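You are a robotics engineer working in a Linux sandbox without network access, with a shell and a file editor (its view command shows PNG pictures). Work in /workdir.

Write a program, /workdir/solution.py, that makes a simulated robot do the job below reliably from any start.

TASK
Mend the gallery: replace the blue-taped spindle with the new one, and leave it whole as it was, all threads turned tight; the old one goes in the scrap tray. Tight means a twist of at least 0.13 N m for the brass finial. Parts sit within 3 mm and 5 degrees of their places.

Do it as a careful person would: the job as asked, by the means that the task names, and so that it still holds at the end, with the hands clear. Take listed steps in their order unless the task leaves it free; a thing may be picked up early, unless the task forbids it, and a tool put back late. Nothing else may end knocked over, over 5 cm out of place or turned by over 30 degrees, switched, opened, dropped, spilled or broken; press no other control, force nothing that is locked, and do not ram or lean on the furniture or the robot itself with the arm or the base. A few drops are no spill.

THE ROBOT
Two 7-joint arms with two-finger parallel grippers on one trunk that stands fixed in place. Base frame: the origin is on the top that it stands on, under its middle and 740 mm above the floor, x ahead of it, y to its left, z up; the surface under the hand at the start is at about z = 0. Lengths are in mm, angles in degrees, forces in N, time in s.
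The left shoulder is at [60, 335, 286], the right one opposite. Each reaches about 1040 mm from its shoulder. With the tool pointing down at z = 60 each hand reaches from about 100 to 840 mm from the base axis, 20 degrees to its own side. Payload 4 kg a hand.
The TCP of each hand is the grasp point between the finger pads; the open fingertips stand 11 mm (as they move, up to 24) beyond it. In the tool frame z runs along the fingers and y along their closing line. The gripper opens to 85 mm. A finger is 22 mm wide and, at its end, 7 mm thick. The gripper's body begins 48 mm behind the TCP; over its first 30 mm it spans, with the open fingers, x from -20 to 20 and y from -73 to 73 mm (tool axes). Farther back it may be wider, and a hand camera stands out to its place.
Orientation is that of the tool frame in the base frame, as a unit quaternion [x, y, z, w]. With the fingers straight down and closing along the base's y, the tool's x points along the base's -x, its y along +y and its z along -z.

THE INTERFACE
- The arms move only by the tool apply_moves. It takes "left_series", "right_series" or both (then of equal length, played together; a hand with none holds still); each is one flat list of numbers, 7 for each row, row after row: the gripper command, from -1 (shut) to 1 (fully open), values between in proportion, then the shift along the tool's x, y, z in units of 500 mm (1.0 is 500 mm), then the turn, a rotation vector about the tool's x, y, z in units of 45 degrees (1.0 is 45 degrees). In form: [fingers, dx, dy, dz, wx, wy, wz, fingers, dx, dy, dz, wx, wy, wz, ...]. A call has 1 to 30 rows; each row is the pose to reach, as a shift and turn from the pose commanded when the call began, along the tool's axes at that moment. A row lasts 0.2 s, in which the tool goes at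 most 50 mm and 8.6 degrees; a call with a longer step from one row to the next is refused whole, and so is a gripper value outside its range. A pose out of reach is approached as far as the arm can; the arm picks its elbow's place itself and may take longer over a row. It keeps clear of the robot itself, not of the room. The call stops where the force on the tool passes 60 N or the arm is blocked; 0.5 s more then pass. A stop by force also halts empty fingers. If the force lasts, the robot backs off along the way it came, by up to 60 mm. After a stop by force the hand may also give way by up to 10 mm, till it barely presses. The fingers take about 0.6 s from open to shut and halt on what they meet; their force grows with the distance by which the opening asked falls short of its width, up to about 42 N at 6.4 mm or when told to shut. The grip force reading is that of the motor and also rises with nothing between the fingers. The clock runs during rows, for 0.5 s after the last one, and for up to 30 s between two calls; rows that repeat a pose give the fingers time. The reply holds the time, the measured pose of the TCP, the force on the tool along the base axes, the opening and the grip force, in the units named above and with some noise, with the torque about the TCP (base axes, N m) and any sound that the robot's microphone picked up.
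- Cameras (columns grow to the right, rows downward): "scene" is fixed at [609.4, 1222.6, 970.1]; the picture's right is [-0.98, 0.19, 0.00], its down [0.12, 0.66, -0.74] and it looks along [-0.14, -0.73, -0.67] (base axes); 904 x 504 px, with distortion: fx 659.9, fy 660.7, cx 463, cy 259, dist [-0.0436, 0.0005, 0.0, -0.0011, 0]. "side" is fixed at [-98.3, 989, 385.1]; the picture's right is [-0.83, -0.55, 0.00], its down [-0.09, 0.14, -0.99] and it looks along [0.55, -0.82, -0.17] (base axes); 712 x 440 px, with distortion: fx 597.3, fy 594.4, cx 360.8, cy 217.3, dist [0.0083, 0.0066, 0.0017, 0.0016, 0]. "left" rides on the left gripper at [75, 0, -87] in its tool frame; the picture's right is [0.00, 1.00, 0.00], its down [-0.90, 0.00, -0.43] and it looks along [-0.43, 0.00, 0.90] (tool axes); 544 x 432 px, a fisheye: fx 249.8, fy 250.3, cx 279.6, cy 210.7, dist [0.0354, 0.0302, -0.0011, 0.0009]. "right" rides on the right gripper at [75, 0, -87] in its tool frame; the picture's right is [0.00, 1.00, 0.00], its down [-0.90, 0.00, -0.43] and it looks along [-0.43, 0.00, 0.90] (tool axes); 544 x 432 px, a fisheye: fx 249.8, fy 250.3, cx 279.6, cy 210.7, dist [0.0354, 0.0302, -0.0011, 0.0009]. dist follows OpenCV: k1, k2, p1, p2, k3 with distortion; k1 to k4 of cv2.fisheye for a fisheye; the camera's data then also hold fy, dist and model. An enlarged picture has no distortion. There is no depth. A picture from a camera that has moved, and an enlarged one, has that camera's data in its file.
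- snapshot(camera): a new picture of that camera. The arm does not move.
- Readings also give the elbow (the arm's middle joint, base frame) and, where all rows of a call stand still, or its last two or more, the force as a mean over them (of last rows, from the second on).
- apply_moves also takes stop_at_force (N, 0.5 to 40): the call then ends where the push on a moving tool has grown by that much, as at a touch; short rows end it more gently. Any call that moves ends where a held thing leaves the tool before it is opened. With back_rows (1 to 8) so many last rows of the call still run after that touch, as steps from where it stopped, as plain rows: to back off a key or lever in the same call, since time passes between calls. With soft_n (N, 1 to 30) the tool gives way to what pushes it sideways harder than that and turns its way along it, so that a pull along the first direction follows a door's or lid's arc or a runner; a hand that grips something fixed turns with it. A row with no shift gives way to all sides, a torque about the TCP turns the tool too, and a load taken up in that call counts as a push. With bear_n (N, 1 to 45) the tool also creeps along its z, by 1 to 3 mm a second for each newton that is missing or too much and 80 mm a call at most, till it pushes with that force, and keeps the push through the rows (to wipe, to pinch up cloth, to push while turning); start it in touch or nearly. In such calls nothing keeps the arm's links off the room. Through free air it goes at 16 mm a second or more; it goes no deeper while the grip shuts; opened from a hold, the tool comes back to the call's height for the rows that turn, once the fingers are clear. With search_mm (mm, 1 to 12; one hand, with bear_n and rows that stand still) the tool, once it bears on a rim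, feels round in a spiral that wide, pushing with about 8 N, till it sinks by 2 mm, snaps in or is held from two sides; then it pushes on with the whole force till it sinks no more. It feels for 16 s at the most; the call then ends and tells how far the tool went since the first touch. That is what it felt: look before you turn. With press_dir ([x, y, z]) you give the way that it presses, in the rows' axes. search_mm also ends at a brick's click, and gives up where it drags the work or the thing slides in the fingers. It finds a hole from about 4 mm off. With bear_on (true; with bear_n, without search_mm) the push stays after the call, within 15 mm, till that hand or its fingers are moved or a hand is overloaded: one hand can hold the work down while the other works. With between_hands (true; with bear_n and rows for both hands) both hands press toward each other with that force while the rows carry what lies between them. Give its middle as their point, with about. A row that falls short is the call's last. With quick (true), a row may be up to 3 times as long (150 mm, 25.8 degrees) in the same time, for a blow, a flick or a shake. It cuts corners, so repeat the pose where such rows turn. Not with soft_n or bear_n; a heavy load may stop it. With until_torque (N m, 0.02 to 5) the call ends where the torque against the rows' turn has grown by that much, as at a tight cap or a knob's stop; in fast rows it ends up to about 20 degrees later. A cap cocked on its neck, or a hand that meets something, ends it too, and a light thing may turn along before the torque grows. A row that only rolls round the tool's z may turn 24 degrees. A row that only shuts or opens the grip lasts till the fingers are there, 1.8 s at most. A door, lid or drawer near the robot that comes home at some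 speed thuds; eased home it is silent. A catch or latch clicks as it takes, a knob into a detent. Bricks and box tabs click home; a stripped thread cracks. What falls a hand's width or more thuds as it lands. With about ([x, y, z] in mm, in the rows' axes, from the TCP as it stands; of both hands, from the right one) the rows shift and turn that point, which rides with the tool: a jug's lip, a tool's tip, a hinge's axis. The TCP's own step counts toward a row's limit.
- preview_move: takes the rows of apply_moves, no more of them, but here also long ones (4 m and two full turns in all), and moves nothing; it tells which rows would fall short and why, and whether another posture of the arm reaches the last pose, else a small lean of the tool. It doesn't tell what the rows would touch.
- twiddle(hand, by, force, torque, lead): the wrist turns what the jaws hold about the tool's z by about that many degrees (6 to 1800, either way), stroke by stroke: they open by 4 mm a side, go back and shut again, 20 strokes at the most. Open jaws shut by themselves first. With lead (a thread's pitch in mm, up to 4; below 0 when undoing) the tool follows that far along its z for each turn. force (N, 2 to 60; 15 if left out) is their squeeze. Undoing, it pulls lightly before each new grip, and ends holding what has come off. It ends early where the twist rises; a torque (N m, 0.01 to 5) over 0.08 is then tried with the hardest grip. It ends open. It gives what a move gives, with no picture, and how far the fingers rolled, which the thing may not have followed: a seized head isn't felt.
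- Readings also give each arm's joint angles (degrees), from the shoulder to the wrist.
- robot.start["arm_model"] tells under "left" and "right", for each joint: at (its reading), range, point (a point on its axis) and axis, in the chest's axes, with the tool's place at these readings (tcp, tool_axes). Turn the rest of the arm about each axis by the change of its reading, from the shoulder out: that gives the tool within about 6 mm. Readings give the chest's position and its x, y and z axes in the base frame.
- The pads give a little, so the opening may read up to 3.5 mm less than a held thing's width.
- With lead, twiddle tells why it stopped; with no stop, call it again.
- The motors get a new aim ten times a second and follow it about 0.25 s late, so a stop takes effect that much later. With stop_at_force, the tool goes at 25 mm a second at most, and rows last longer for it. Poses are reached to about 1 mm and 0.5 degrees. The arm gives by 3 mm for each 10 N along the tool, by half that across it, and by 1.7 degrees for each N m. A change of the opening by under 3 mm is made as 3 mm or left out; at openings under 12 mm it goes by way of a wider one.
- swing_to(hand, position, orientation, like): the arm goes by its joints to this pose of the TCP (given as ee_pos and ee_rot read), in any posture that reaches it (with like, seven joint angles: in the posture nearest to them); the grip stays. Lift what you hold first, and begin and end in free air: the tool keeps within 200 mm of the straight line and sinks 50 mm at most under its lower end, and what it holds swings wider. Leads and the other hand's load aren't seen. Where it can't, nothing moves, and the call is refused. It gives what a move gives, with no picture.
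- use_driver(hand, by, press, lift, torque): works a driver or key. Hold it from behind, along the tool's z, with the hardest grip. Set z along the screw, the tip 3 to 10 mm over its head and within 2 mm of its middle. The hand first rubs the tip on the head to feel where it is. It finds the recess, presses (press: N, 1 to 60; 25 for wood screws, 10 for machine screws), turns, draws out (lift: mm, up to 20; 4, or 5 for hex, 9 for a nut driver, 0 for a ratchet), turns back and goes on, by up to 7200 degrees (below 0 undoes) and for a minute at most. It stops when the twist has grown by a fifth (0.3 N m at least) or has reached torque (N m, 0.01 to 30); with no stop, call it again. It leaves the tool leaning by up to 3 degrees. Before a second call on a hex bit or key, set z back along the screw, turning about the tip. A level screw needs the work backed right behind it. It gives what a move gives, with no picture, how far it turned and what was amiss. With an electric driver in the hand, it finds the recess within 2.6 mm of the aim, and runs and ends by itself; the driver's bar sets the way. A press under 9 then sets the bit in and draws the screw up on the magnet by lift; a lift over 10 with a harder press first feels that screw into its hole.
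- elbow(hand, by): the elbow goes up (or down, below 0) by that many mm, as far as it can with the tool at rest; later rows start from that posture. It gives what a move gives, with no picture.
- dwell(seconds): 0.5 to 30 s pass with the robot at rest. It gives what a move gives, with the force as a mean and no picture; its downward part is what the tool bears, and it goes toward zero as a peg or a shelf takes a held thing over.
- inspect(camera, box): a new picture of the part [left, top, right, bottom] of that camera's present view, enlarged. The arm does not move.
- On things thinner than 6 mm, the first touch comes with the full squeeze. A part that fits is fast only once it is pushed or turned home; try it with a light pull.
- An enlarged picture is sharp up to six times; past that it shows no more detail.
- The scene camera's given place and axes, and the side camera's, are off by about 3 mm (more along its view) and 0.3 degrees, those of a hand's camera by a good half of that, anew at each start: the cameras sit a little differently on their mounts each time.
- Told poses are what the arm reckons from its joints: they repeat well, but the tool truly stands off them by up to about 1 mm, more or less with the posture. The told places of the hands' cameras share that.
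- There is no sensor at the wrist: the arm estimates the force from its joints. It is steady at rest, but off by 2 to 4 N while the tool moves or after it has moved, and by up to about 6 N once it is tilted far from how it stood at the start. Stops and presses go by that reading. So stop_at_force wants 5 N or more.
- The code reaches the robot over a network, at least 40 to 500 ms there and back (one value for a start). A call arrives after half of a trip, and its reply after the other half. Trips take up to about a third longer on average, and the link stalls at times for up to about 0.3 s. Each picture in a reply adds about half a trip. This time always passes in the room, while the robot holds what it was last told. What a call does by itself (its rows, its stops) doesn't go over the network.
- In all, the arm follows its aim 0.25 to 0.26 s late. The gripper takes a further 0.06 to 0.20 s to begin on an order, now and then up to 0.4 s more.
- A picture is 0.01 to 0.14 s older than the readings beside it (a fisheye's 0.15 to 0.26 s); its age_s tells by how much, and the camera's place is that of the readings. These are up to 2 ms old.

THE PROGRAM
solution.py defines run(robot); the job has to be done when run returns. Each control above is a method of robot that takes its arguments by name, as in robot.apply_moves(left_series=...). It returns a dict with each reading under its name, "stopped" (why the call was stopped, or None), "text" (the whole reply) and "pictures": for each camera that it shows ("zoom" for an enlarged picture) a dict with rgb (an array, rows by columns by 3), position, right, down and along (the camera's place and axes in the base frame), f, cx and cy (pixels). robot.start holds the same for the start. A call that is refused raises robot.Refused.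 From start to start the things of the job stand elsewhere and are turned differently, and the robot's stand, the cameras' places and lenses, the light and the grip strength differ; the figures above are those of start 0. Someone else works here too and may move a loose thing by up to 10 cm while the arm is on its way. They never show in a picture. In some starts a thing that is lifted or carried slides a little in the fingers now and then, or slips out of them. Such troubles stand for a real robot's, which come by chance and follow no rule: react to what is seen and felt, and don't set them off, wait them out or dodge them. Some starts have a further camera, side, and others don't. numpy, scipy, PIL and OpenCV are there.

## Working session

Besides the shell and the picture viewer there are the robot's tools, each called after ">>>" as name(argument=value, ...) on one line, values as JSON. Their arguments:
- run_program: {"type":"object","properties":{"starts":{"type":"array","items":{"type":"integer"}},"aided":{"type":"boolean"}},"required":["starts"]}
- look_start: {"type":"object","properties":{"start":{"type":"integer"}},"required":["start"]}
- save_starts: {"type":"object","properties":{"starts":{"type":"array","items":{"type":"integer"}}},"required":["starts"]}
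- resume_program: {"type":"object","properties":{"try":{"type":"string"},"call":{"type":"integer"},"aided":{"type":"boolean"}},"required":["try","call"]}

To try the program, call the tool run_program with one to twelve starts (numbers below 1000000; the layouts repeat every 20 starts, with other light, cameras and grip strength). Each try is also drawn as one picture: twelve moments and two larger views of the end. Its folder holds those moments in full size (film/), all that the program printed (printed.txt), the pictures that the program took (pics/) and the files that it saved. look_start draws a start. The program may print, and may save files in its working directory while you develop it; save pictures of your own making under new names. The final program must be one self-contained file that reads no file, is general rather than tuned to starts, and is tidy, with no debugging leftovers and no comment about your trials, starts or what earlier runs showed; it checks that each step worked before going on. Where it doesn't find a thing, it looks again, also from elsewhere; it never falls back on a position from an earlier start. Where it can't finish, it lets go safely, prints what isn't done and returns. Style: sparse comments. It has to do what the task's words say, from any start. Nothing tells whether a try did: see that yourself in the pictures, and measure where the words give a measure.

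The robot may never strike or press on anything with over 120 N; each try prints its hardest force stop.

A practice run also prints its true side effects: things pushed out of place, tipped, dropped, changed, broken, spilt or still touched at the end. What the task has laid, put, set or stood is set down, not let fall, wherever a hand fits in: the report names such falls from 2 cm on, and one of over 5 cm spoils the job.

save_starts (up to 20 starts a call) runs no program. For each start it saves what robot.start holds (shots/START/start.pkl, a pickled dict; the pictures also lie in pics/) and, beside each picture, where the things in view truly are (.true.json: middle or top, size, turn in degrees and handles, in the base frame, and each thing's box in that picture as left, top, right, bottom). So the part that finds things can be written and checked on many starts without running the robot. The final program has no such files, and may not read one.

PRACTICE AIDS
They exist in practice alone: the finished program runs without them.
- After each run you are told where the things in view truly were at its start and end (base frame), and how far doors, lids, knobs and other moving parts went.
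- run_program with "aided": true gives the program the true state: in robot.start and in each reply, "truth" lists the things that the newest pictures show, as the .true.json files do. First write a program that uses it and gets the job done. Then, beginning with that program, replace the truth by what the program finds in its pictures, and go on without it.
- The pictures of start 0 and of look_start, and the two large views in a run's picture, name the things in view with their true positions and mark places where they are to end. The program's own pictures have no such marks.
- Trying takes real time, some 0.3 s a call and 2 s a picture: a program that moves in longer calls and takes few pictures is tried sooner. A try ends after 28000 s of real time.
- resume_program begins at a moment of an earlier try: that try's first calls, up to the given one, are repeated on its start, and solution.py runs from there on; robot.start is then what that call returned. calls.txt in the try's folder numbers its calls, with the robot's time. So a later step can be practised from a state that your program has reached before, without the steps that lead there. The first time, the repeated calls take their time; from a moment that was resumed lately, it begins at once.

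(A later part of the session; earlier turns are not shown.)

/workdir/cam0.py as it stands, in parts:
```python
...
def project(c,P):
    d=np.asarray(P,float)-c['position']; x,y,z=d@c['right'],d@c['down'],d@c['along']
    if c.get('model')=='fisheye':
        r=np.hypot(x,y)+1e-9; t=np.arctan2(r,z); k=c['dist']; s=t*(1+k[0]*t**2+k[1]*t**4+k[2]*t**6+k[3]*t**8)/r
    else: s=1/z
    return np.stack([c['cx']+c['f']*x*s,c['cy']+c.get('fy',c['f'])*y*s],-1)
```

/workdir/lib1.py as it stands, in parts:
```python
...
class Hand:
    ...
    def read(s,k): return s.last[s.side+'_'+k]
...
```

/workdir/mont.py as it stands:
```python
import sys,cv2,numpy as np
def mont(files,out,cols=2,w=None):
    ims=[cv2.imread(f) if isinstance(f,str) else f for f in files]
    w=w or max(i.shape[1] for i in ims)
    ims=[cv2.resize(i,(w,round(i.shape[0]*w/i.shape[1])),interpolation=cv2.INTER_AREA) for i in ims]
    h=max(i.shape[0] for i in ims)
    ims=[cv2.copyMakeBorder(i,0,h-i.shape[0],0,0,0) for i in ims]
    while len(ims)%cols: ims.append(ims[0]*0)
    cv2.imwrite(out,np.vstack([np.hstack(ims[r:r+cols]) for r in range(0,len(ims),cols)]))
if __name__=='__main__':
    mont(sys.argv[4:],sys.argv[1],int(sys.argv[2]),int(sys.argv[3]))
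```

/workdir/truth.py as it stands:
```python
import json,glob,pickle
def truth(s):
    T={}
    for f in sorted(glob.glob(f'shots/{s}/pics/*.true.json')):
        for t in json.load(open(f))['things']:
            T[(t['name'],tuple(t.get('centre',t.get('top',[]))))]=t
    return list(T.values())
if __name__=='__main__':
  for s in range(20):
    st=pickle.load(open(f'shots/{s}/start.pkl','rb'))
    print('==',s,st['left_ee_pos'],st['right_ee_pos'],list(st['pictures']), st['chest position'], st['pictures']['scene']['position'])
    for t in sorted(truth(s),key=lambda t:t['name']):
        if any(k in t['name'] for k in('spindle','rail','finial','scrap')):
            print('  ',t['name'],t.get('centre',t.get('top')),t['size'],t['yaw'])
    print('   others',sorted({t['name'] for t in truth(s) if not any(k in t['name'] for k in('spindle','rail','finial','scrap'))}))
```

View /workdir/pics/m.png

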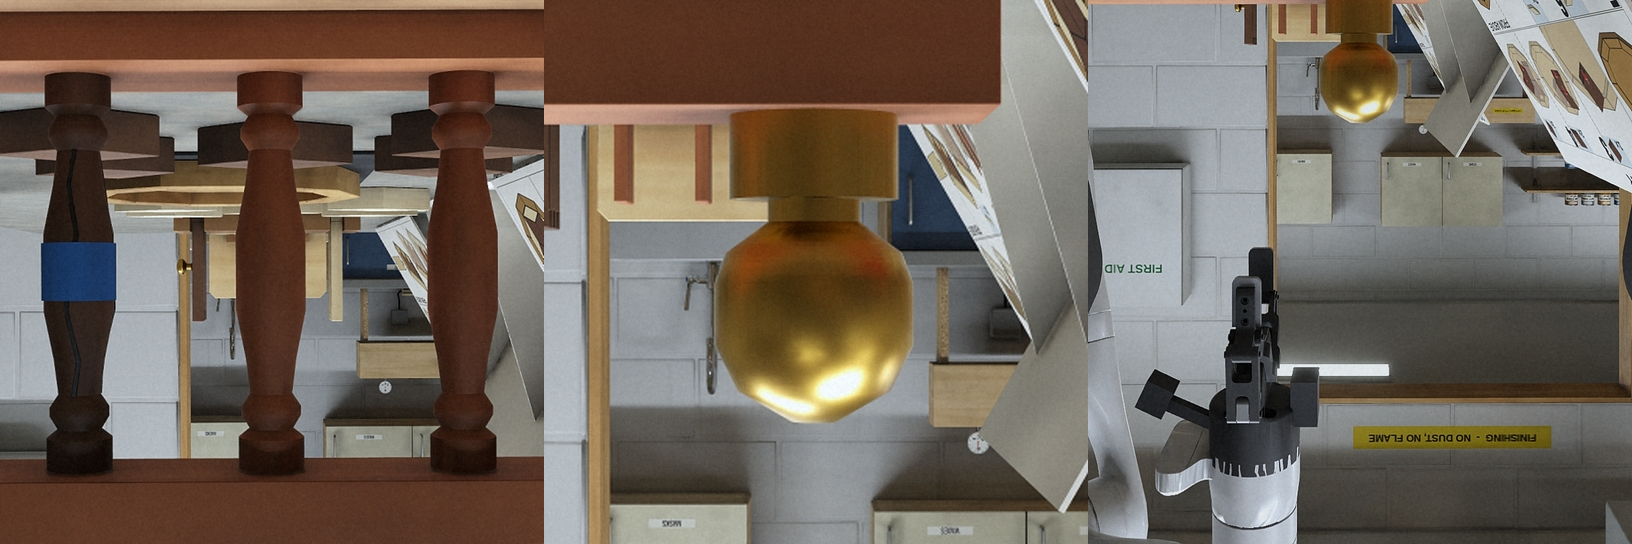

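```bash
mkdir -p /workdir/src; cd /workdir; cat > src/a_geom.py <<'E'
"""Replace the blue-taped spindle of the gallery, with the left arm and its camera."""
import math
from collections import namedtuple

import cv2
import numpy as np
from scipy.optimize import least_squares
from scipy.spatial.transform import Rotation

X, Y, UP = np.eye(3)
Pose = namedtuple('Pose', 'p R')


class Trouble(Exception):
    """A step did not work."""


def vec(*values):
    return np.array(values, float)


def unit(v):
    return v / (np.linalg.norm(v, axis=-1, keepdims=True) + 1e-12)


def spin(rotvec):
    return Rotation.from_rotvec(rotvec, degrees=True).as_matrix()


def rotvec(R):
    return Rotation.from_matrix(R).as_rotvec(degrees=True)


def azimuth(v):
    return math.degrees(math.atan2(v[1], v[0]))


def at_height(p, z):
    return vec(p[0], p[1], z)


def upright(p, yaw=0.0):
    return Pose(np.array(p, float), spin(UP * yaw))


def compose(a, b):
    return Pose(a.p + a.R @ b.p, a.R @ b.R)


def inverse(a):
    return Pose(-a.R.T @ a.p, a.R.T)


def down(yaw, lean=0.0):
    """Tool pointing down, its camera toward `yaw`, its body leaning that way by `lean`."""
    return spin(UP * yaw) @ np.diag([1.0, -1.0, -1.0]) @ spin(-Y * lean)


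def heading(R):
    q = Rotation.from_matrix(R @ down(0).T).as_quat()
    return (math.degrees(2 * math.atan2(q[2], q[3])) + 175) % 360 - 175

E
cat > src/b_shapes.py <<'E'

# ---------------------------------------------------------------- shapes

class Lathe:
    """A turned part, given by (z, radius) corners from foot to top."""

    def __init__(self, *corners):
        self.corners = np.array(corners, float)
        self.length = self.corners[-1, 0]
        line = np.vstack([[self.corners[0, 0], 0], self.corners, [self.length, 0]])
        rows, before = [], None
        for a, b in zip(line, line[1:]):
            slope = math.atan2(a[1] - b[1], b[0] - a[0])
            if before is not None:
                rows += [(*a, s) for s in np.linspace(before, slope, 6)]
            rows += [(*c, slope) for c in np.linspace(a, b, 2 + int(np.linalg.norm(b - a)))]
            before = slope
        z, r, slope = np.array(rows).T[:, :, None]
        around = np.linspace(0, 2 * np.pi, 73)[None]
        cos, sin, one = np.cos(around), np.sin(around), np.ones_like(around)
        self.skin = np.stack([r * cos, r * sin, z * one], -1)
        self.normals = np.stack([np.cos(slope) * cos, np.cos(slope) * sin, np.sin(slope) * one], -1)

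    def contains(self, points):
        radius = np.interp(points[..., 2], *self.corners.T, left=0, right=0)
        return np.hypot(points[..., 0], points[..., 1]) < radius

    def outline(self, eye):
        """Points of the silhouette seen from `eye`, and their outward normals."""
        facing = np.sum((eye - self.skin) * self.normals, -1)
        both = np.concatenate([self.skin, self.normals], -1)
        found = []
        for f, g in ((facing, both), (facing.T, both.swapaxes(0, 1))):
            flips = f[:-1] * f[1:] < 0
            share = (f[:-1][flips] / (f[:-1][flips] - f[1:][flips]))[:, None]
            found.append(g[:-1][flips] * (1 - share) + g[1:][flips] * share)
        points, normals = np.hsplit(np.vstack(found), 2)
        keep = np.unique(np.round(points / 0.8), axis=0, return_index=True)[1]
        points, normals = points[keep], unit(normals[keep])
        along = np.arange(-self.length, self.length, 0.7)[:, None, None]
        free = ~self.contains(points + 0.4 * normals + along * unit(points - eye)).any(0)
        return points[free], normals[free]

    def body(self):
        z = np.linspace(0.1, 0.9, 14) * self.length
        return np.outer(z, UP)


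class Edges:
    """Level circles (x, y, z, radius) and rectangles (length, width, z)."""

    def __init__(self, circles=(), rectangles=()):
        points, normals = [], []
        for *centre, radius in circles:
            a = np.linspace(0, 2 * np.pi, 40, endpoint=False)
            normals.append(np.outer(np.cos(a), X) + np.outer(np.sin(a), Y))
            points.append(centre + radius * normals[-1])
        for length, width, z in rectangles:
            for out, reach, side, span in ((X, length, Y, width), (Y, width, X, length)):
                run = np.outer(np.arange(2 - span / 2, span / 2 - 1, 2.0), side)
                for sign in (-1, 1):
                    points.append(run + sign * out * reach / 2 + z * UP)
                    normals.append(0 * run + sign * out)
        self.points, self.normals = np.vstack(points), np.vstack(normals)

    def outline(self, eye):
        return self.points, self.normals


FINIAL = Lathe((0, 11), (11, 11), (11.01, 6), (14, 6), (18, 11.5), (22, 13), (30, 13), (36, 10), (40, 3))
SPINDLE = Lathe((0, 3), (1, 4), (8, 4), (8.01, 7.5), (15, 7.5), (17, 5), (20, 6.8), (22, 6.8), (25, 5),
                (44, 8), (62, 8), (81, 5), (84, 6.8), (86, 6.8), (89, 5), (91, 7.5), (98, 7.5),
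                (98.01, 4), (105, 4), (106, 3))

E
cat > src/c_vision.py <<'E'

# ---------------------------------------------------------------- vision

class View:
    """A picture of the hand's camera; `mount` corrects the camera's told place and axes."""

    def __init__(self, picture, mount):
        self.lens = picture
        self.rgb = cv2.GaussianBlur(picture['rgb'].astype(np.float32), (0, 0), 0.8)
        axes = np.column_stack([picture[k] for k in ('right', 'down', 'along')])
        self.told = Pose(np.array(picture['position'], float), Rotation.from_matrix(axes).as_matrix())
        self.remount(mount)

    def remount(self, mount):
        self.eye, self.axes = compose(self.told, Pose(mount[:3], spin(mount[3:])))
        return self

    def project(self, points):
        lens = self.lens
        x, y, z = np.moveaxis((points - self.eye) @ self.axes, -1, 0)
        if lens.get('model') == 'fisheye':
            r = np.hypot(x, y) + 1e-9
            angle = np.arctan2(r, z)
            scale = angle * np.polyval([*lens['dist'][::-1], 1], angle ** 2) / r
        else:
            scale = 1 / np.maximum(z, 1e-3)
        return np.stack([lens['cx'] + lens['f'] * x * scale,
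                         lens['cy'] + lens.get('fy', lens['f']) * y * scale], -1)

    def inside(self, pixels, margin=3):
        size = np.array(self.rgb.shape[1::-1])
        return ((pixels > margin) & (pixels < size - 1 - margin)).all(-1)

    def sample(self, pixels, image=None):
        image = self.rgb if image is None else image
        flat = pixels.reshape(-1, 2).astype(np.float32)
        rows = np.resize(flat, (len(flat) // 1024 + 1, 1024, 2))
        values = cv2.remap(image, rows, None, cv2.INTER_LINEAR, borderMode=cv2.BORDER_REPLICATE)
        return values.reshape(-1, *image.shape[2:])[:len(flat)].reshape(*pixels.shape[:-1], *image.shape[2:])

    def pixel_size(self, point):
        return np.linalg.norm(point - self.eye) / self.lens['f']

    def outline(self, shape, pose):
        """The shape's edge points in its own frame, their pixels and their normals in the picture."""
        local, normals = shape.outline(pose.R.T @ (self.eye - pose.p))
        points, normals = pose.p + local @ pose.R.T, normals @ pose.R.T
        pixels = self.project(points)
        ahead = unit(points - self.eye) if isinstance(shape, Lathe) else pose.R[:, 2]
        run = self.project(points + 0.1 * np.cross(normals, ahead)) - pixels
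        across = unit(run[:, ::-1] * [1, -1])
        across *= np.sign(np.sum(across * (self.project(points + 0.1 * normals) - pixels), -1))[:, None]
        seen = np.flatnonzero(self.inside(pixels))
        cell = max(2.0, 0.8 / self.pixel_size(pose.p))
        keep = seen[np.unique(np.round(pixels[seen] / cell), axis=0, return_index=True)[1]]
        return local[keep], pixels[keep], across[keep]

    def contrast(self, pixels, across):
        step = self.sample(pixels + 1.2 * across) - self.sample(pixels - 1.2 * across)
        return np.linalg.norm(step, axis=-1)

    def edges(self, pixels, across, reach):
        """Offset and strength of the plainest edge within `reach` pixels of each point."""
        offsets = np.arange(-math.ceil(2 * reach) - 1, math.ceil(2 * reach) + 2) / 2
        lines = pixels[:, None] + offsets[:, None] * across[:, None]
        side = across[:, None, ::-1] * [1, -1]
        strength = sum(self.contrast(lines + k * side, across[:, None]) for k in (-1.5, 0, 1.5)) / 3
        a, b, c = strength[:, :-2], strength[:, 1:-1], strength[:, 2:]
        peaks = np.where((b >= a) & (b > c), b, 0)
        best = np.argmax(peaks * np.exp(-0.5 * (offsets[1:-1] / reach) ** 2), 1)
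        pick = np.arange(len(best)), best
        fine = (a - c)[pick] / np.minimum((a - 2 * b + c)[pick], -1e-6) / 4
        return offsets[1:-1][best] + np.clip(fine, -0.25, 0.25), peaks[pick]


def sweep(views, shape, pose, reach):
    """The level shift within `reach` mm at which the outline lies best on edges."""
    step = max(reach / 24, 0.8 * min(v.pixel_size(pose.p) for v in views))
    run = np.arange(-math.ceil(reach / step), math.ceil(reach / step) + 1) * step
    shifts = np.stack(np.meshgrid(run, run, 0), -1).reshape(-1, 3)
    score = np.zeros(len(shifts))
    for view in views:
        local, _, across = view.outline(shape, pose)
        if len(local):
            pixels = view.project(pose.p + local @ pose.R.T + shifts[:, None])
            wide = across * max(1.0, 0.6 * step / view.pixel_size(pose.p))
            score += np.tanh(view.contrast(pixels, wide) / 40).sum(1)
    return Pose(pose.p + shifts[np.argmax(score)], pose.R)


def fit(views, shape, pose, give, reach=1.5, prior=None):
    """Fit a shape to the edges in the views.

    `give` says how far it may be from the prior, along and about its own axes (mm, degrees).
    Returns the pose and the share of the outline that lies on an edge.
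    """
    give = np.array(give, float)
    free = give > 0
    prior = prior or pose
    start = compose(inverse(prior), pose)
    state = np.concatenate([start.p, rotvec(start.R)])

    def posed(values):
        state[free] = values
        return compose(prior, Pose(state[:3].copy(), spin(state[3:])))

    def misfit(values):
        p, R = posed(values)
        parts = [values / give[free]]
        for view, local, found, across, weight in matches:
            off = np.sum((view.project(p + local @ R.T) - found) * across, -1)
            parts.append(weight * np.arcsinh(off * view.pixel_size(p) / 0.12))
        return np.concatenate(parts)

    for width in (reach, reach / 2, 0.5, 0.4):
        matches, hits = [], []
        for view in views:
            local, pixels, across = view.outline(shape, pose)
            if len(local):
                size = view.pixel_size(pose.p)
                offset, strength = view.edges(pixels, across, max(2.0, width / size))
                weight = 0.5 * np.clip((strength - 6) / 20, 0, 1)
                matches.append((view, local, pixels + offset[:, None] * across, across, weight))
                hits.append((strength > 10) & (np.abs(offset) < max(0.9, 0.3 / size)))
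        if not matches:
            return pose, 0.0
        pose = posed(least_squares(misfit, state[free].copy(), max_nfev=15).x)
    return pose, float(np.concatenate(hits).mean())

E
cat > dev.py <<'E'
import sys,glob,json,pickle
for f in ('a_geom','b_shapes','c_vision'): exec(open(f'/workdir/src/{f}.py').read())
from mont import mont
def overlay(view,items,crop=None,scale=None,size=360):
    im=view.lens['rgb'][:,:,::-1].copy()
    pts=[view.outline(s,p)[1] for s,p in items]
    al=np.vstack(pts)
    if not len(al): return cv2.resize(im,(size,size))
    c=(al.min(0)+al.max(0))/2; h=crop or (al.max(0)-al.min(0)).max()*0.65+4
    k=size/(2*h); M=np.array([[k,0,size/2-k*c[0]],[0,k,size/2-k*c[1]]])
    im=cv2.warpAffine(im,M,(size,size),flags=cv2.INTER_CUBIC)
    for q in al: cv2.circle(im,tuple(np.round((q*k+M[:,2])*8).astype(int)),6,(255,255,0),-1,cv2.LINE_AA,3)
    return im
def label(im,t): cv2.putText(im,t,(3,14),0,0.45,(0,0,0),3); cv2.putText(im,t,(3,14),0,0.45,(255,255,255),1); return im
E
cat > v2.py <<'E'
from dev import *
import time
L=pickle.load(open('runs/015_start0/log.pkl','rb'))
Z=np.zeros(6); ims=[]
v=View(L[2]['pic'],Z); t=time.time()
p,q=fit([v],FINIAL,upright([462,390,135]),[3,0,3,1,1,0],reach=3); print(p.p,q,time.time()-t); ims.append(overlay(v,[(FINIAL,p)],size=800))
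v=View(L[1]['pic'],Z); t=time.time()
p,q=fit([v],SPINDLE,upright([372,390,23]),[3,0,3,1,1,0],reach=3); print(p.p,q,time.time()-t); ims.append(overlay(v,[(SPINDLE,p)],size=800))
mont(ims,'pics/m.png',2,800)
E
python3 v2.py
```

```text
[462.60918333 390.         133.79418528] 0.8299319727891157 0.03851485252380371
[372.28608664 390.          21.97525022] 0.6203007518796992 0.04475116729736328
```

View /workdir/pics/m.png

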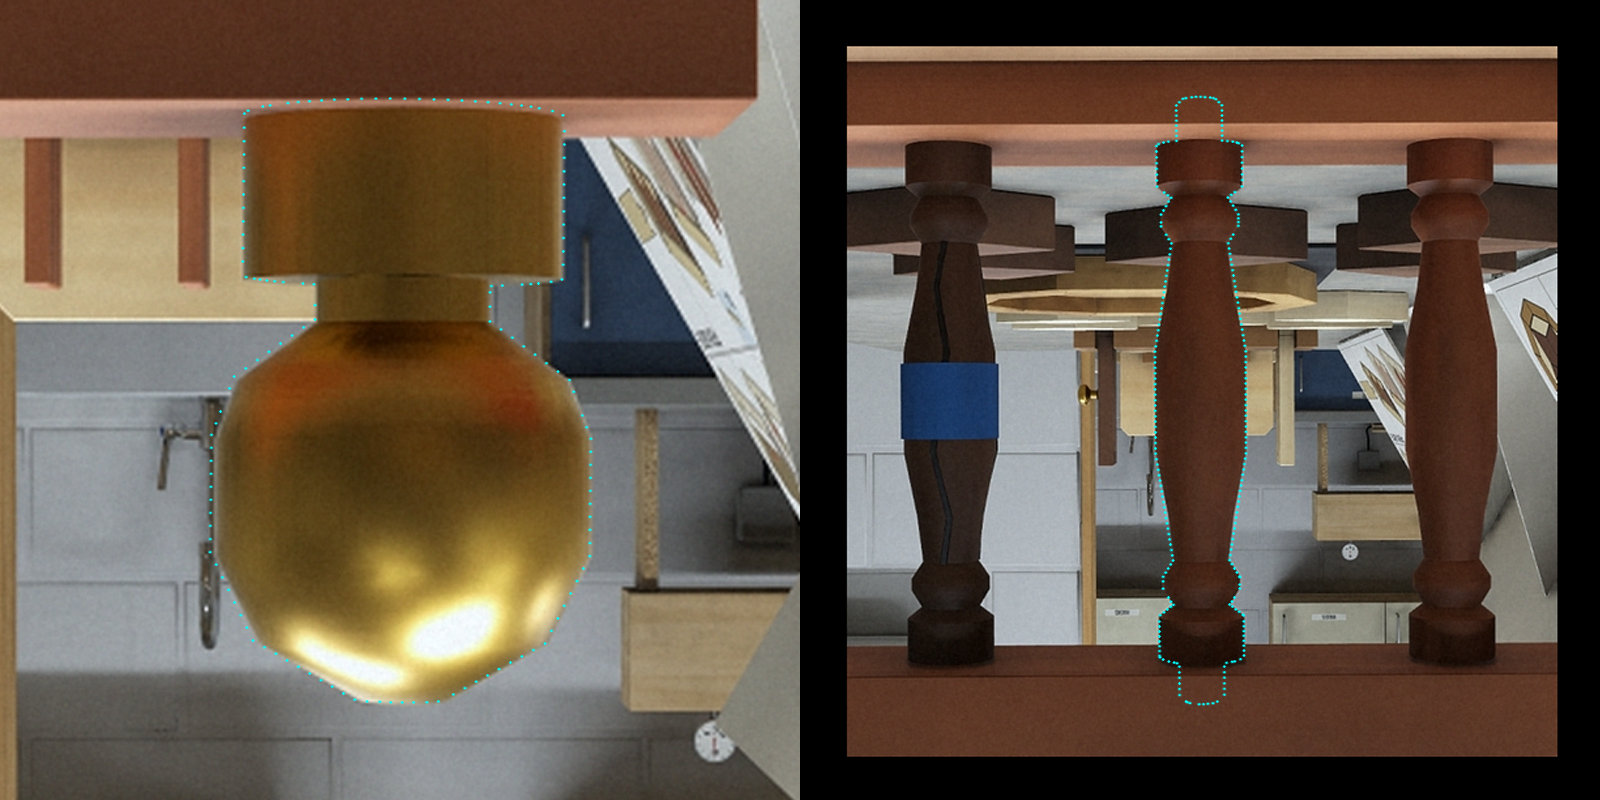

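```bash
cd /workdir; cat > v3.py <<'E'
from dev import *
L=pickle.load(open('runs/015_start0/log.pkl','rb'))
Z=np.zeros(6)
def flat(v,x0,z0,z1,half,k):
    xs=np.arange(-half,half,1/k); zs=np.arange(z1,z0,-1/k)
    P=np.stack(np.broadcast_arrays(x0+xs[None],390.,zs[:,None]),-1)
    im=v.sample(v.project(P),v.lens['rgb'].astype(np.float32))[:,:,::-1]
    im=(255*(im/255)**0.7).astype(np.uint8).copy()
    for z in range(int(z0)+1,int(z1)+1):
        y=int((z1-z)*k); cv2.line(im,(0,y),(12 if z%5 else 30,y),(0,255,0),1)
        if z%5==0: cv2.putText(im,str(z),(32,y+4),0,0.45,(0,255,0),1)
        for x in range(-int(half)+1,int(half)):
            im[y-1:y+1,int((x+half)*k)-1:int((x+half)*k)+1]=(0,255,255) if x%5==0 or z%5==0 else (255,255,0)
    return im
a=flat(View(L[2]['pic'],Z),462.6,132,177,18,22)
b=flat(View(L[1]['pic'],Z),372.3,27,72,14,22)
c=flat(View(L[1]['pic'],Z),372.3,78,123,14,22)
cv2.imwrite('pics/m.png',np.hstack([a,b,c]))
E
python3 v3.py
```

```text
(no output)
```

View /workdir/pics/m.png

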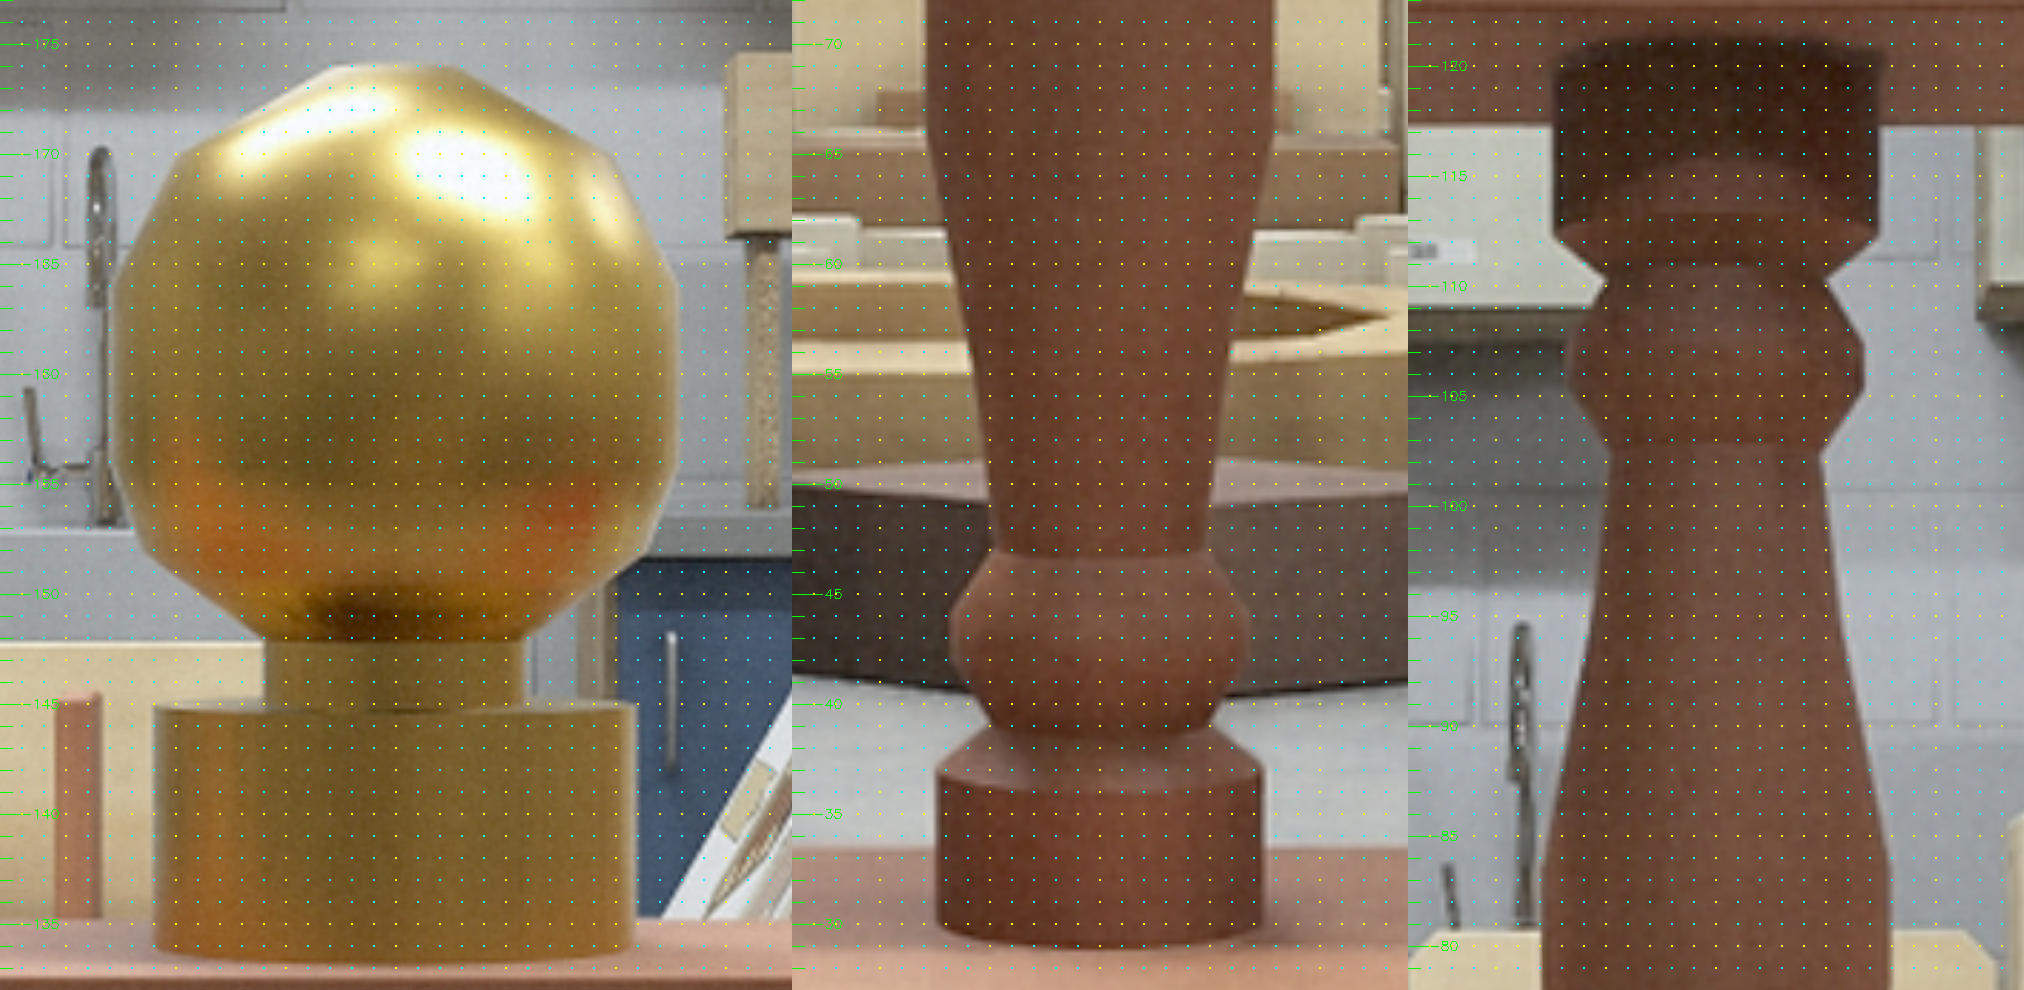

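```bash
cd /workdir; python3 - <<'E'
import re
s=open('src/b_shapes.py').read()
i=s.index('FINIAL = ')
s=s[:i]+'''FINIAL = Lathe((0, 11), (11, 11), (11.01, 6), (14, 6), (18, 11.5), (22, 13), (30, 13), (36, 9.7), (40, 2.8))
SPINDLE = Lathe((0, 3), (1, 4), (8, 4), (8.01, 7.5), (15, 7.5), (17, 5), (20.3, 6.8), (21.7, 6.8), (25, 4.9),
                (33.5, 5.9), (43.5, 7.9), (61.5, 7.9), (72, 5.9), (80.2, 4.9), (83.5, 6.8), (85, 6.8),
                (88.2, 5), (90.3, 7.5), (98, 7.5), (98.01, 4), (105, 4), (106, 3))

'''
open('src/b_shapes.py','w').write(s)
E
cat > v4.py <<'E'
from dev import *
from truth import truth
Z=np.zeros(6); ims=[]
for s in range(20):
    st=pickle.load(open(f'shots/{s}/start.pkl','rb')); v=View(st['pictures']['left'],Z); T=truth(s)
    ims.append(label(v.lens['rgb'][:,:,::-1].copy(),str(s)))
mont(ims,'pics/m.png',5,400)
E
python3 v4.py
```

```text
(no output)
```

View /workdir/pics/m.png

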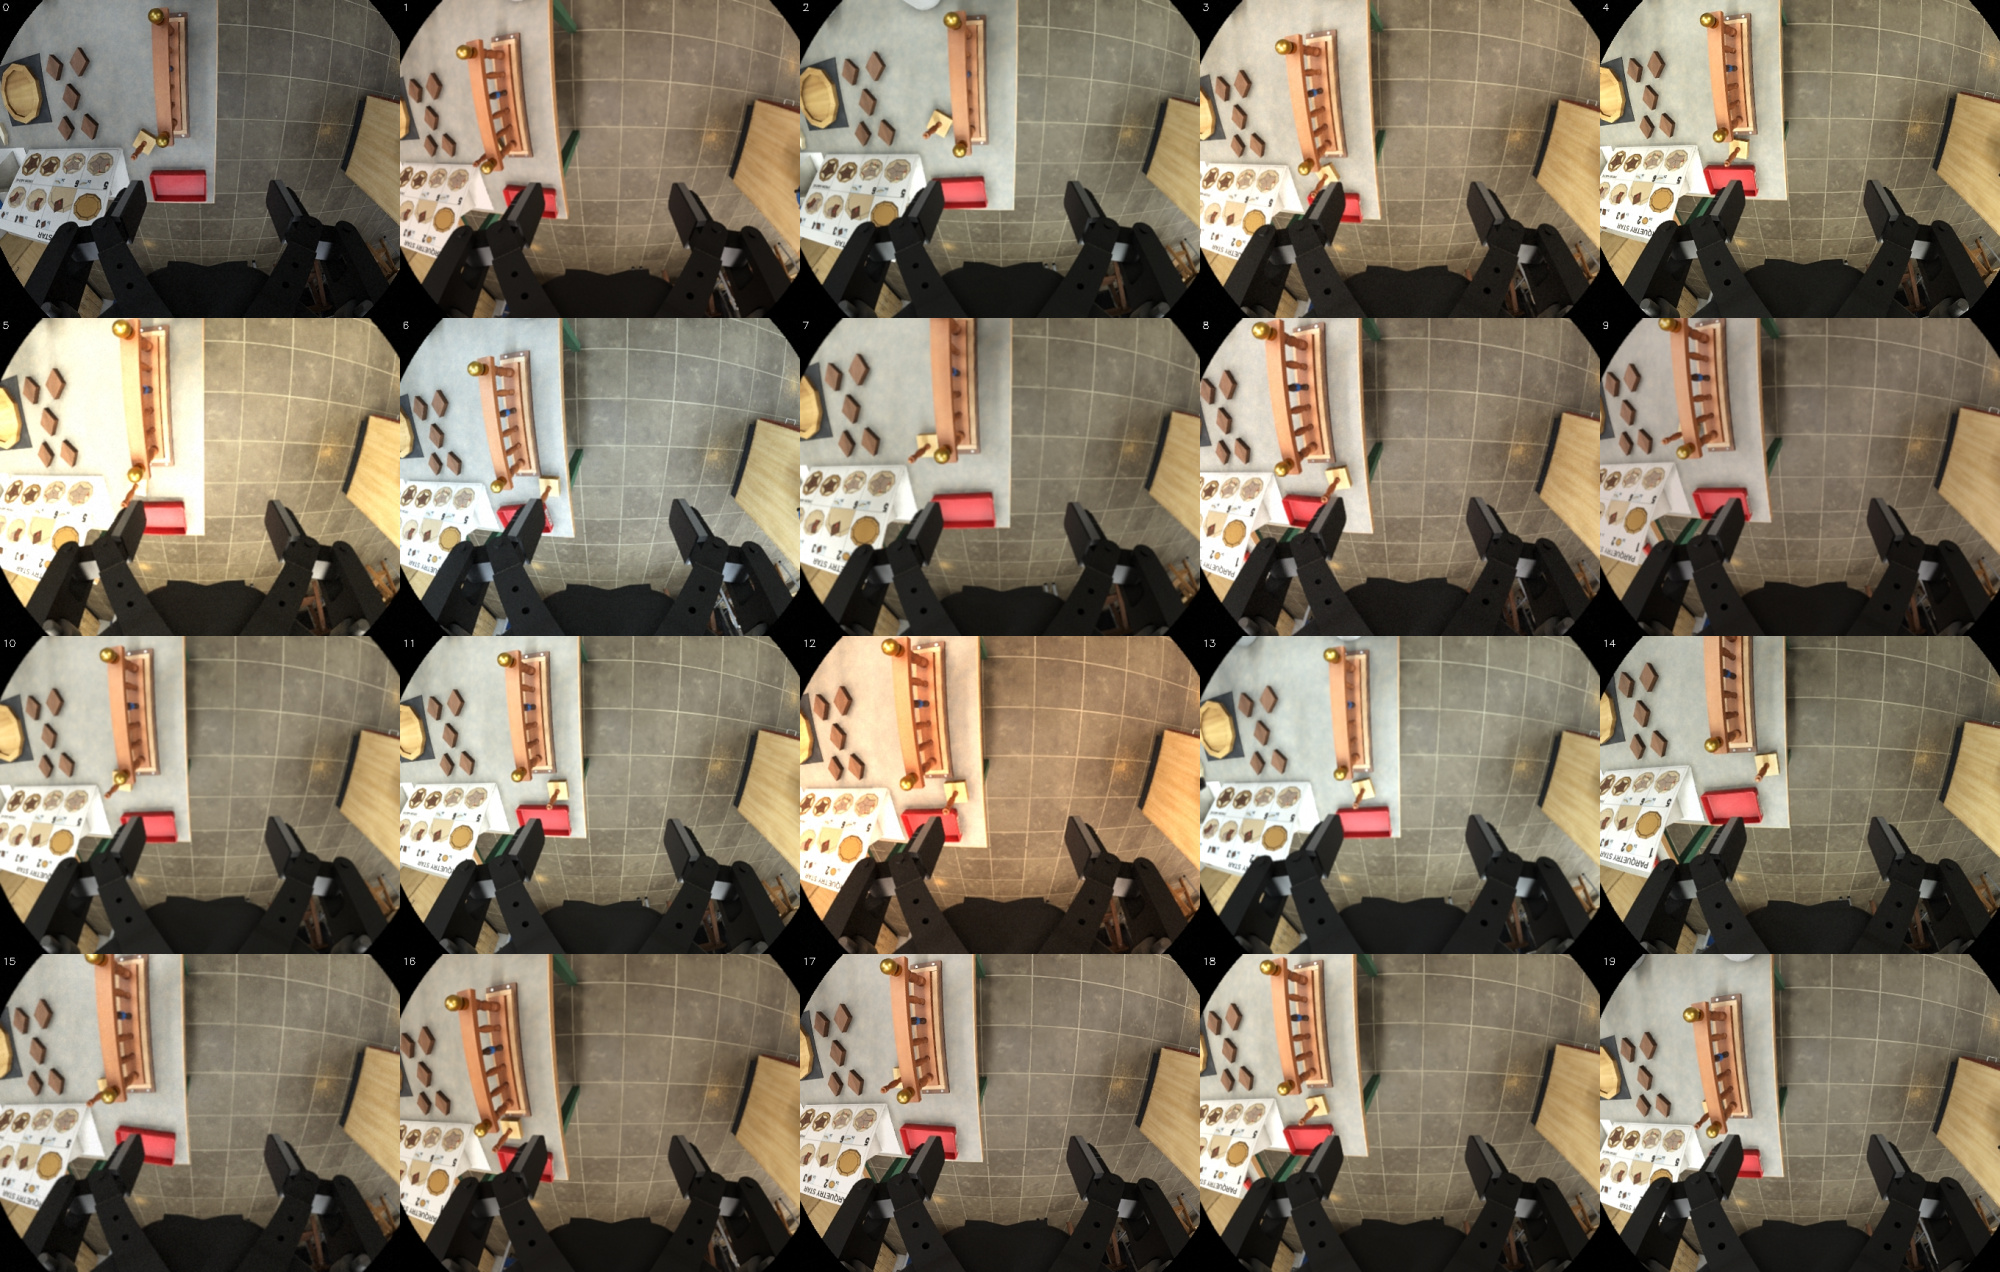

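```bash
cd /workdir; cat > v4.py <<'E'
from dev import *
from truth import truth
Z=np.zeros(6); ims=[]
def tints(rgb):
    l=np.log(rgb+4); return np.stack([l[...,0]-l[...,1],l[...,1]-l[...,2]],-1)
def grey(rgb):
    t=tints(rgb)[(rgb.min(-1)>70)&(rgb.max(-1)<250)]
    g=np.median(t,0)
    for k in range(4): g=np.median(t[np.abs(t-g).max(1)<0.08],0)
    return g
def st_(v,P,g):
    px=v.project(np.array(P,float)); px=px[v.inside(px)]
    if not len(px): return '   -    -   - '
    c=v.sample(px); t=np.median(tints(c)-g,0); return '%4d %4d %3d'%(t[0]*100,t[1]*100,np.median(c.max(1)))
disc=np.array([[a,b,0] for a in range(-8,9,2) for b in range(-8,9,2) if a*a+b*b<70])
print('     grey     | table  | finial | rail | spindle | tray | block | diamond')
for s in range(20):
    st=pickle.load(open(f'shots/{s}/start.pkl','rb')); v=View(st['pictures']['left'],Z); T=truth(s)
    g=grey(v.rgb); f=lambda n:[np.array(t['centre']) for t in T if t['name']==n and 'centre' in t]
    G=f('top rail')[0]; new=[p for p in f('spindle') if p[2]<70][0]; tray=[np.array(t.get('top',t.get('centre'))) for t in T if t['name']=='scrap tray'][0]
    print('%2d %3d %3d'%(s,g[0]*100,g[1]*100),*['|'+st_(v,P,g) for P in (at_height(G,0)+[0,-150,0]+disc*2,at_height(G,161)+[112,0,0]+disc,at_height(G,135)+disc,[at_height(new,z) for z in range(50,110,3)],at_height(tray,10)+disc*3,at_height(new,22)+disc*2.5,at_height(G,20)+[120,-265,0]+disc)])
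    t=tints(v.rgb)-g
    ims.append(np.hstack([np.clip(np.dstack([t[...,1]*0-t[...,1]*300,(t[...,1]-t[...,0])*300,t[...,0]*300]),0,255).astype(np.uint8)[:300,:330]]))
mont(ims,'pics/m.png',5,400)
E
python3 v4.py
```

```text
     grey     | table  | finial | rail | spindle | tray | block | diamond
 0  -1   1 |   0    0 142 |  17   70 145 |  31   21 177 |  58   46  90 |  77  -10 192 |  15   28 185 |  28   15 107
 1  12  18 |  -5   -9 196 |  12   56 187 |  24   16 242 |  41   23 130 |   0   -3  35 |  31   18 200 |  21    8 164
 2   3  16 |  -5  -10 192 |  11   50 202 |  24   13 235 |  49   33 129 |  73  -17 254 |   9   17 240 |  21    8 150
 3  12  22 |  -8  -12 221 |  10   50 207 |  12    9 254 |  45   33 165 |   4    0  38 |  -1   10 251 |  18    6 191
 4   7  21 |  -6  -11 210 |  11   56 190 |  20   13 254 |  48   35 146 |  71  -18 251 |   3   15 250 |  20    7 181
 5  10  24 | -10  -17 254 |   5   51 235 | -10    3 254 |  43   33 191 |  23  -19 254 |  -8   -8 253 |  17    6 239
 6   0   8 |  -5   -8 221 |  11   49 208 |  18   10 250 |  41   29 152 |  -4   -8  80 |   5   10 244 |  19    7 174
 7   7  18 |  -6  -11 197 |  14   67 165 |  22   11 223 |  48   35 121 |  69  -19 251 |   7   16 233 |  21    8 151
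 8  11  17 |  -7  -11 224 |   5   46 229 |  10    9 254 |  50   34 141 |  71  -18 253 |   0   12 248 |  18    5 193
 9  11  16 |  -6  -10 182 |   9   51 172 |  15    6 216 |  48   34 120 |  63  -17 191 |  20   11 205 |  17    4 157
10   7  18 |  -7  -11 209 |  11   55 198 |  21   12 254 |  43   31 144 |  68  -19 254 |  11   39 200 |  19    6 176
11   5  16 |  -6  -10 215 |  11   59 197 |  15   11 254 |  49   35 147 |  64  -19 254 |   1   14 251 |  19    5 186
12  22  28 | -12  -10 253 |   1   56 237 |  -4   12 254 |  49   33 177 |   4   -8  80 | -16   14 253 |  18    7 226
13   2  13 |  -5   -9 212 |   8   39 227 |  19   13 254 |  36   21 172 |  52  -17 254 |   1   10 248 |  20    7 179
14   6  20 |  -7  -13 191 |  13   62 178 |  19    7 233 |  50   35 110 |  72  -18 251 |   5    9 227 |  19    4 166
15   7  16 |  -7  -10 199 |  10   56 186 |  22   13 240 |  42   32 133 |  74  -18 245 |  25   53 141 |  19    7 161
16  11  20 |  -6   -8 190 |  11   59 192 |  25   18 230 |  50   34 133 |   0   -7  31 |   6   18 240 |  20    9 158
17  10  17 |  -7  -10 191 |  14   67 167 |  20   11 242 |  55   37 117 |  11  -10 100 |  25   15 203 |  20    7 157
18   8  18 |  -6  -10 207 |  19   71 156 |  19   12 254 |  39   26 157 |  83  -19 254 |   3   14 250 |  19    6 174
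19   6  16 |  -6  -10 199 |  13   59 177 |  24   15 236 |  42   23 116 |   3   -2  29 |  26   15 218 |  20    6 168
```

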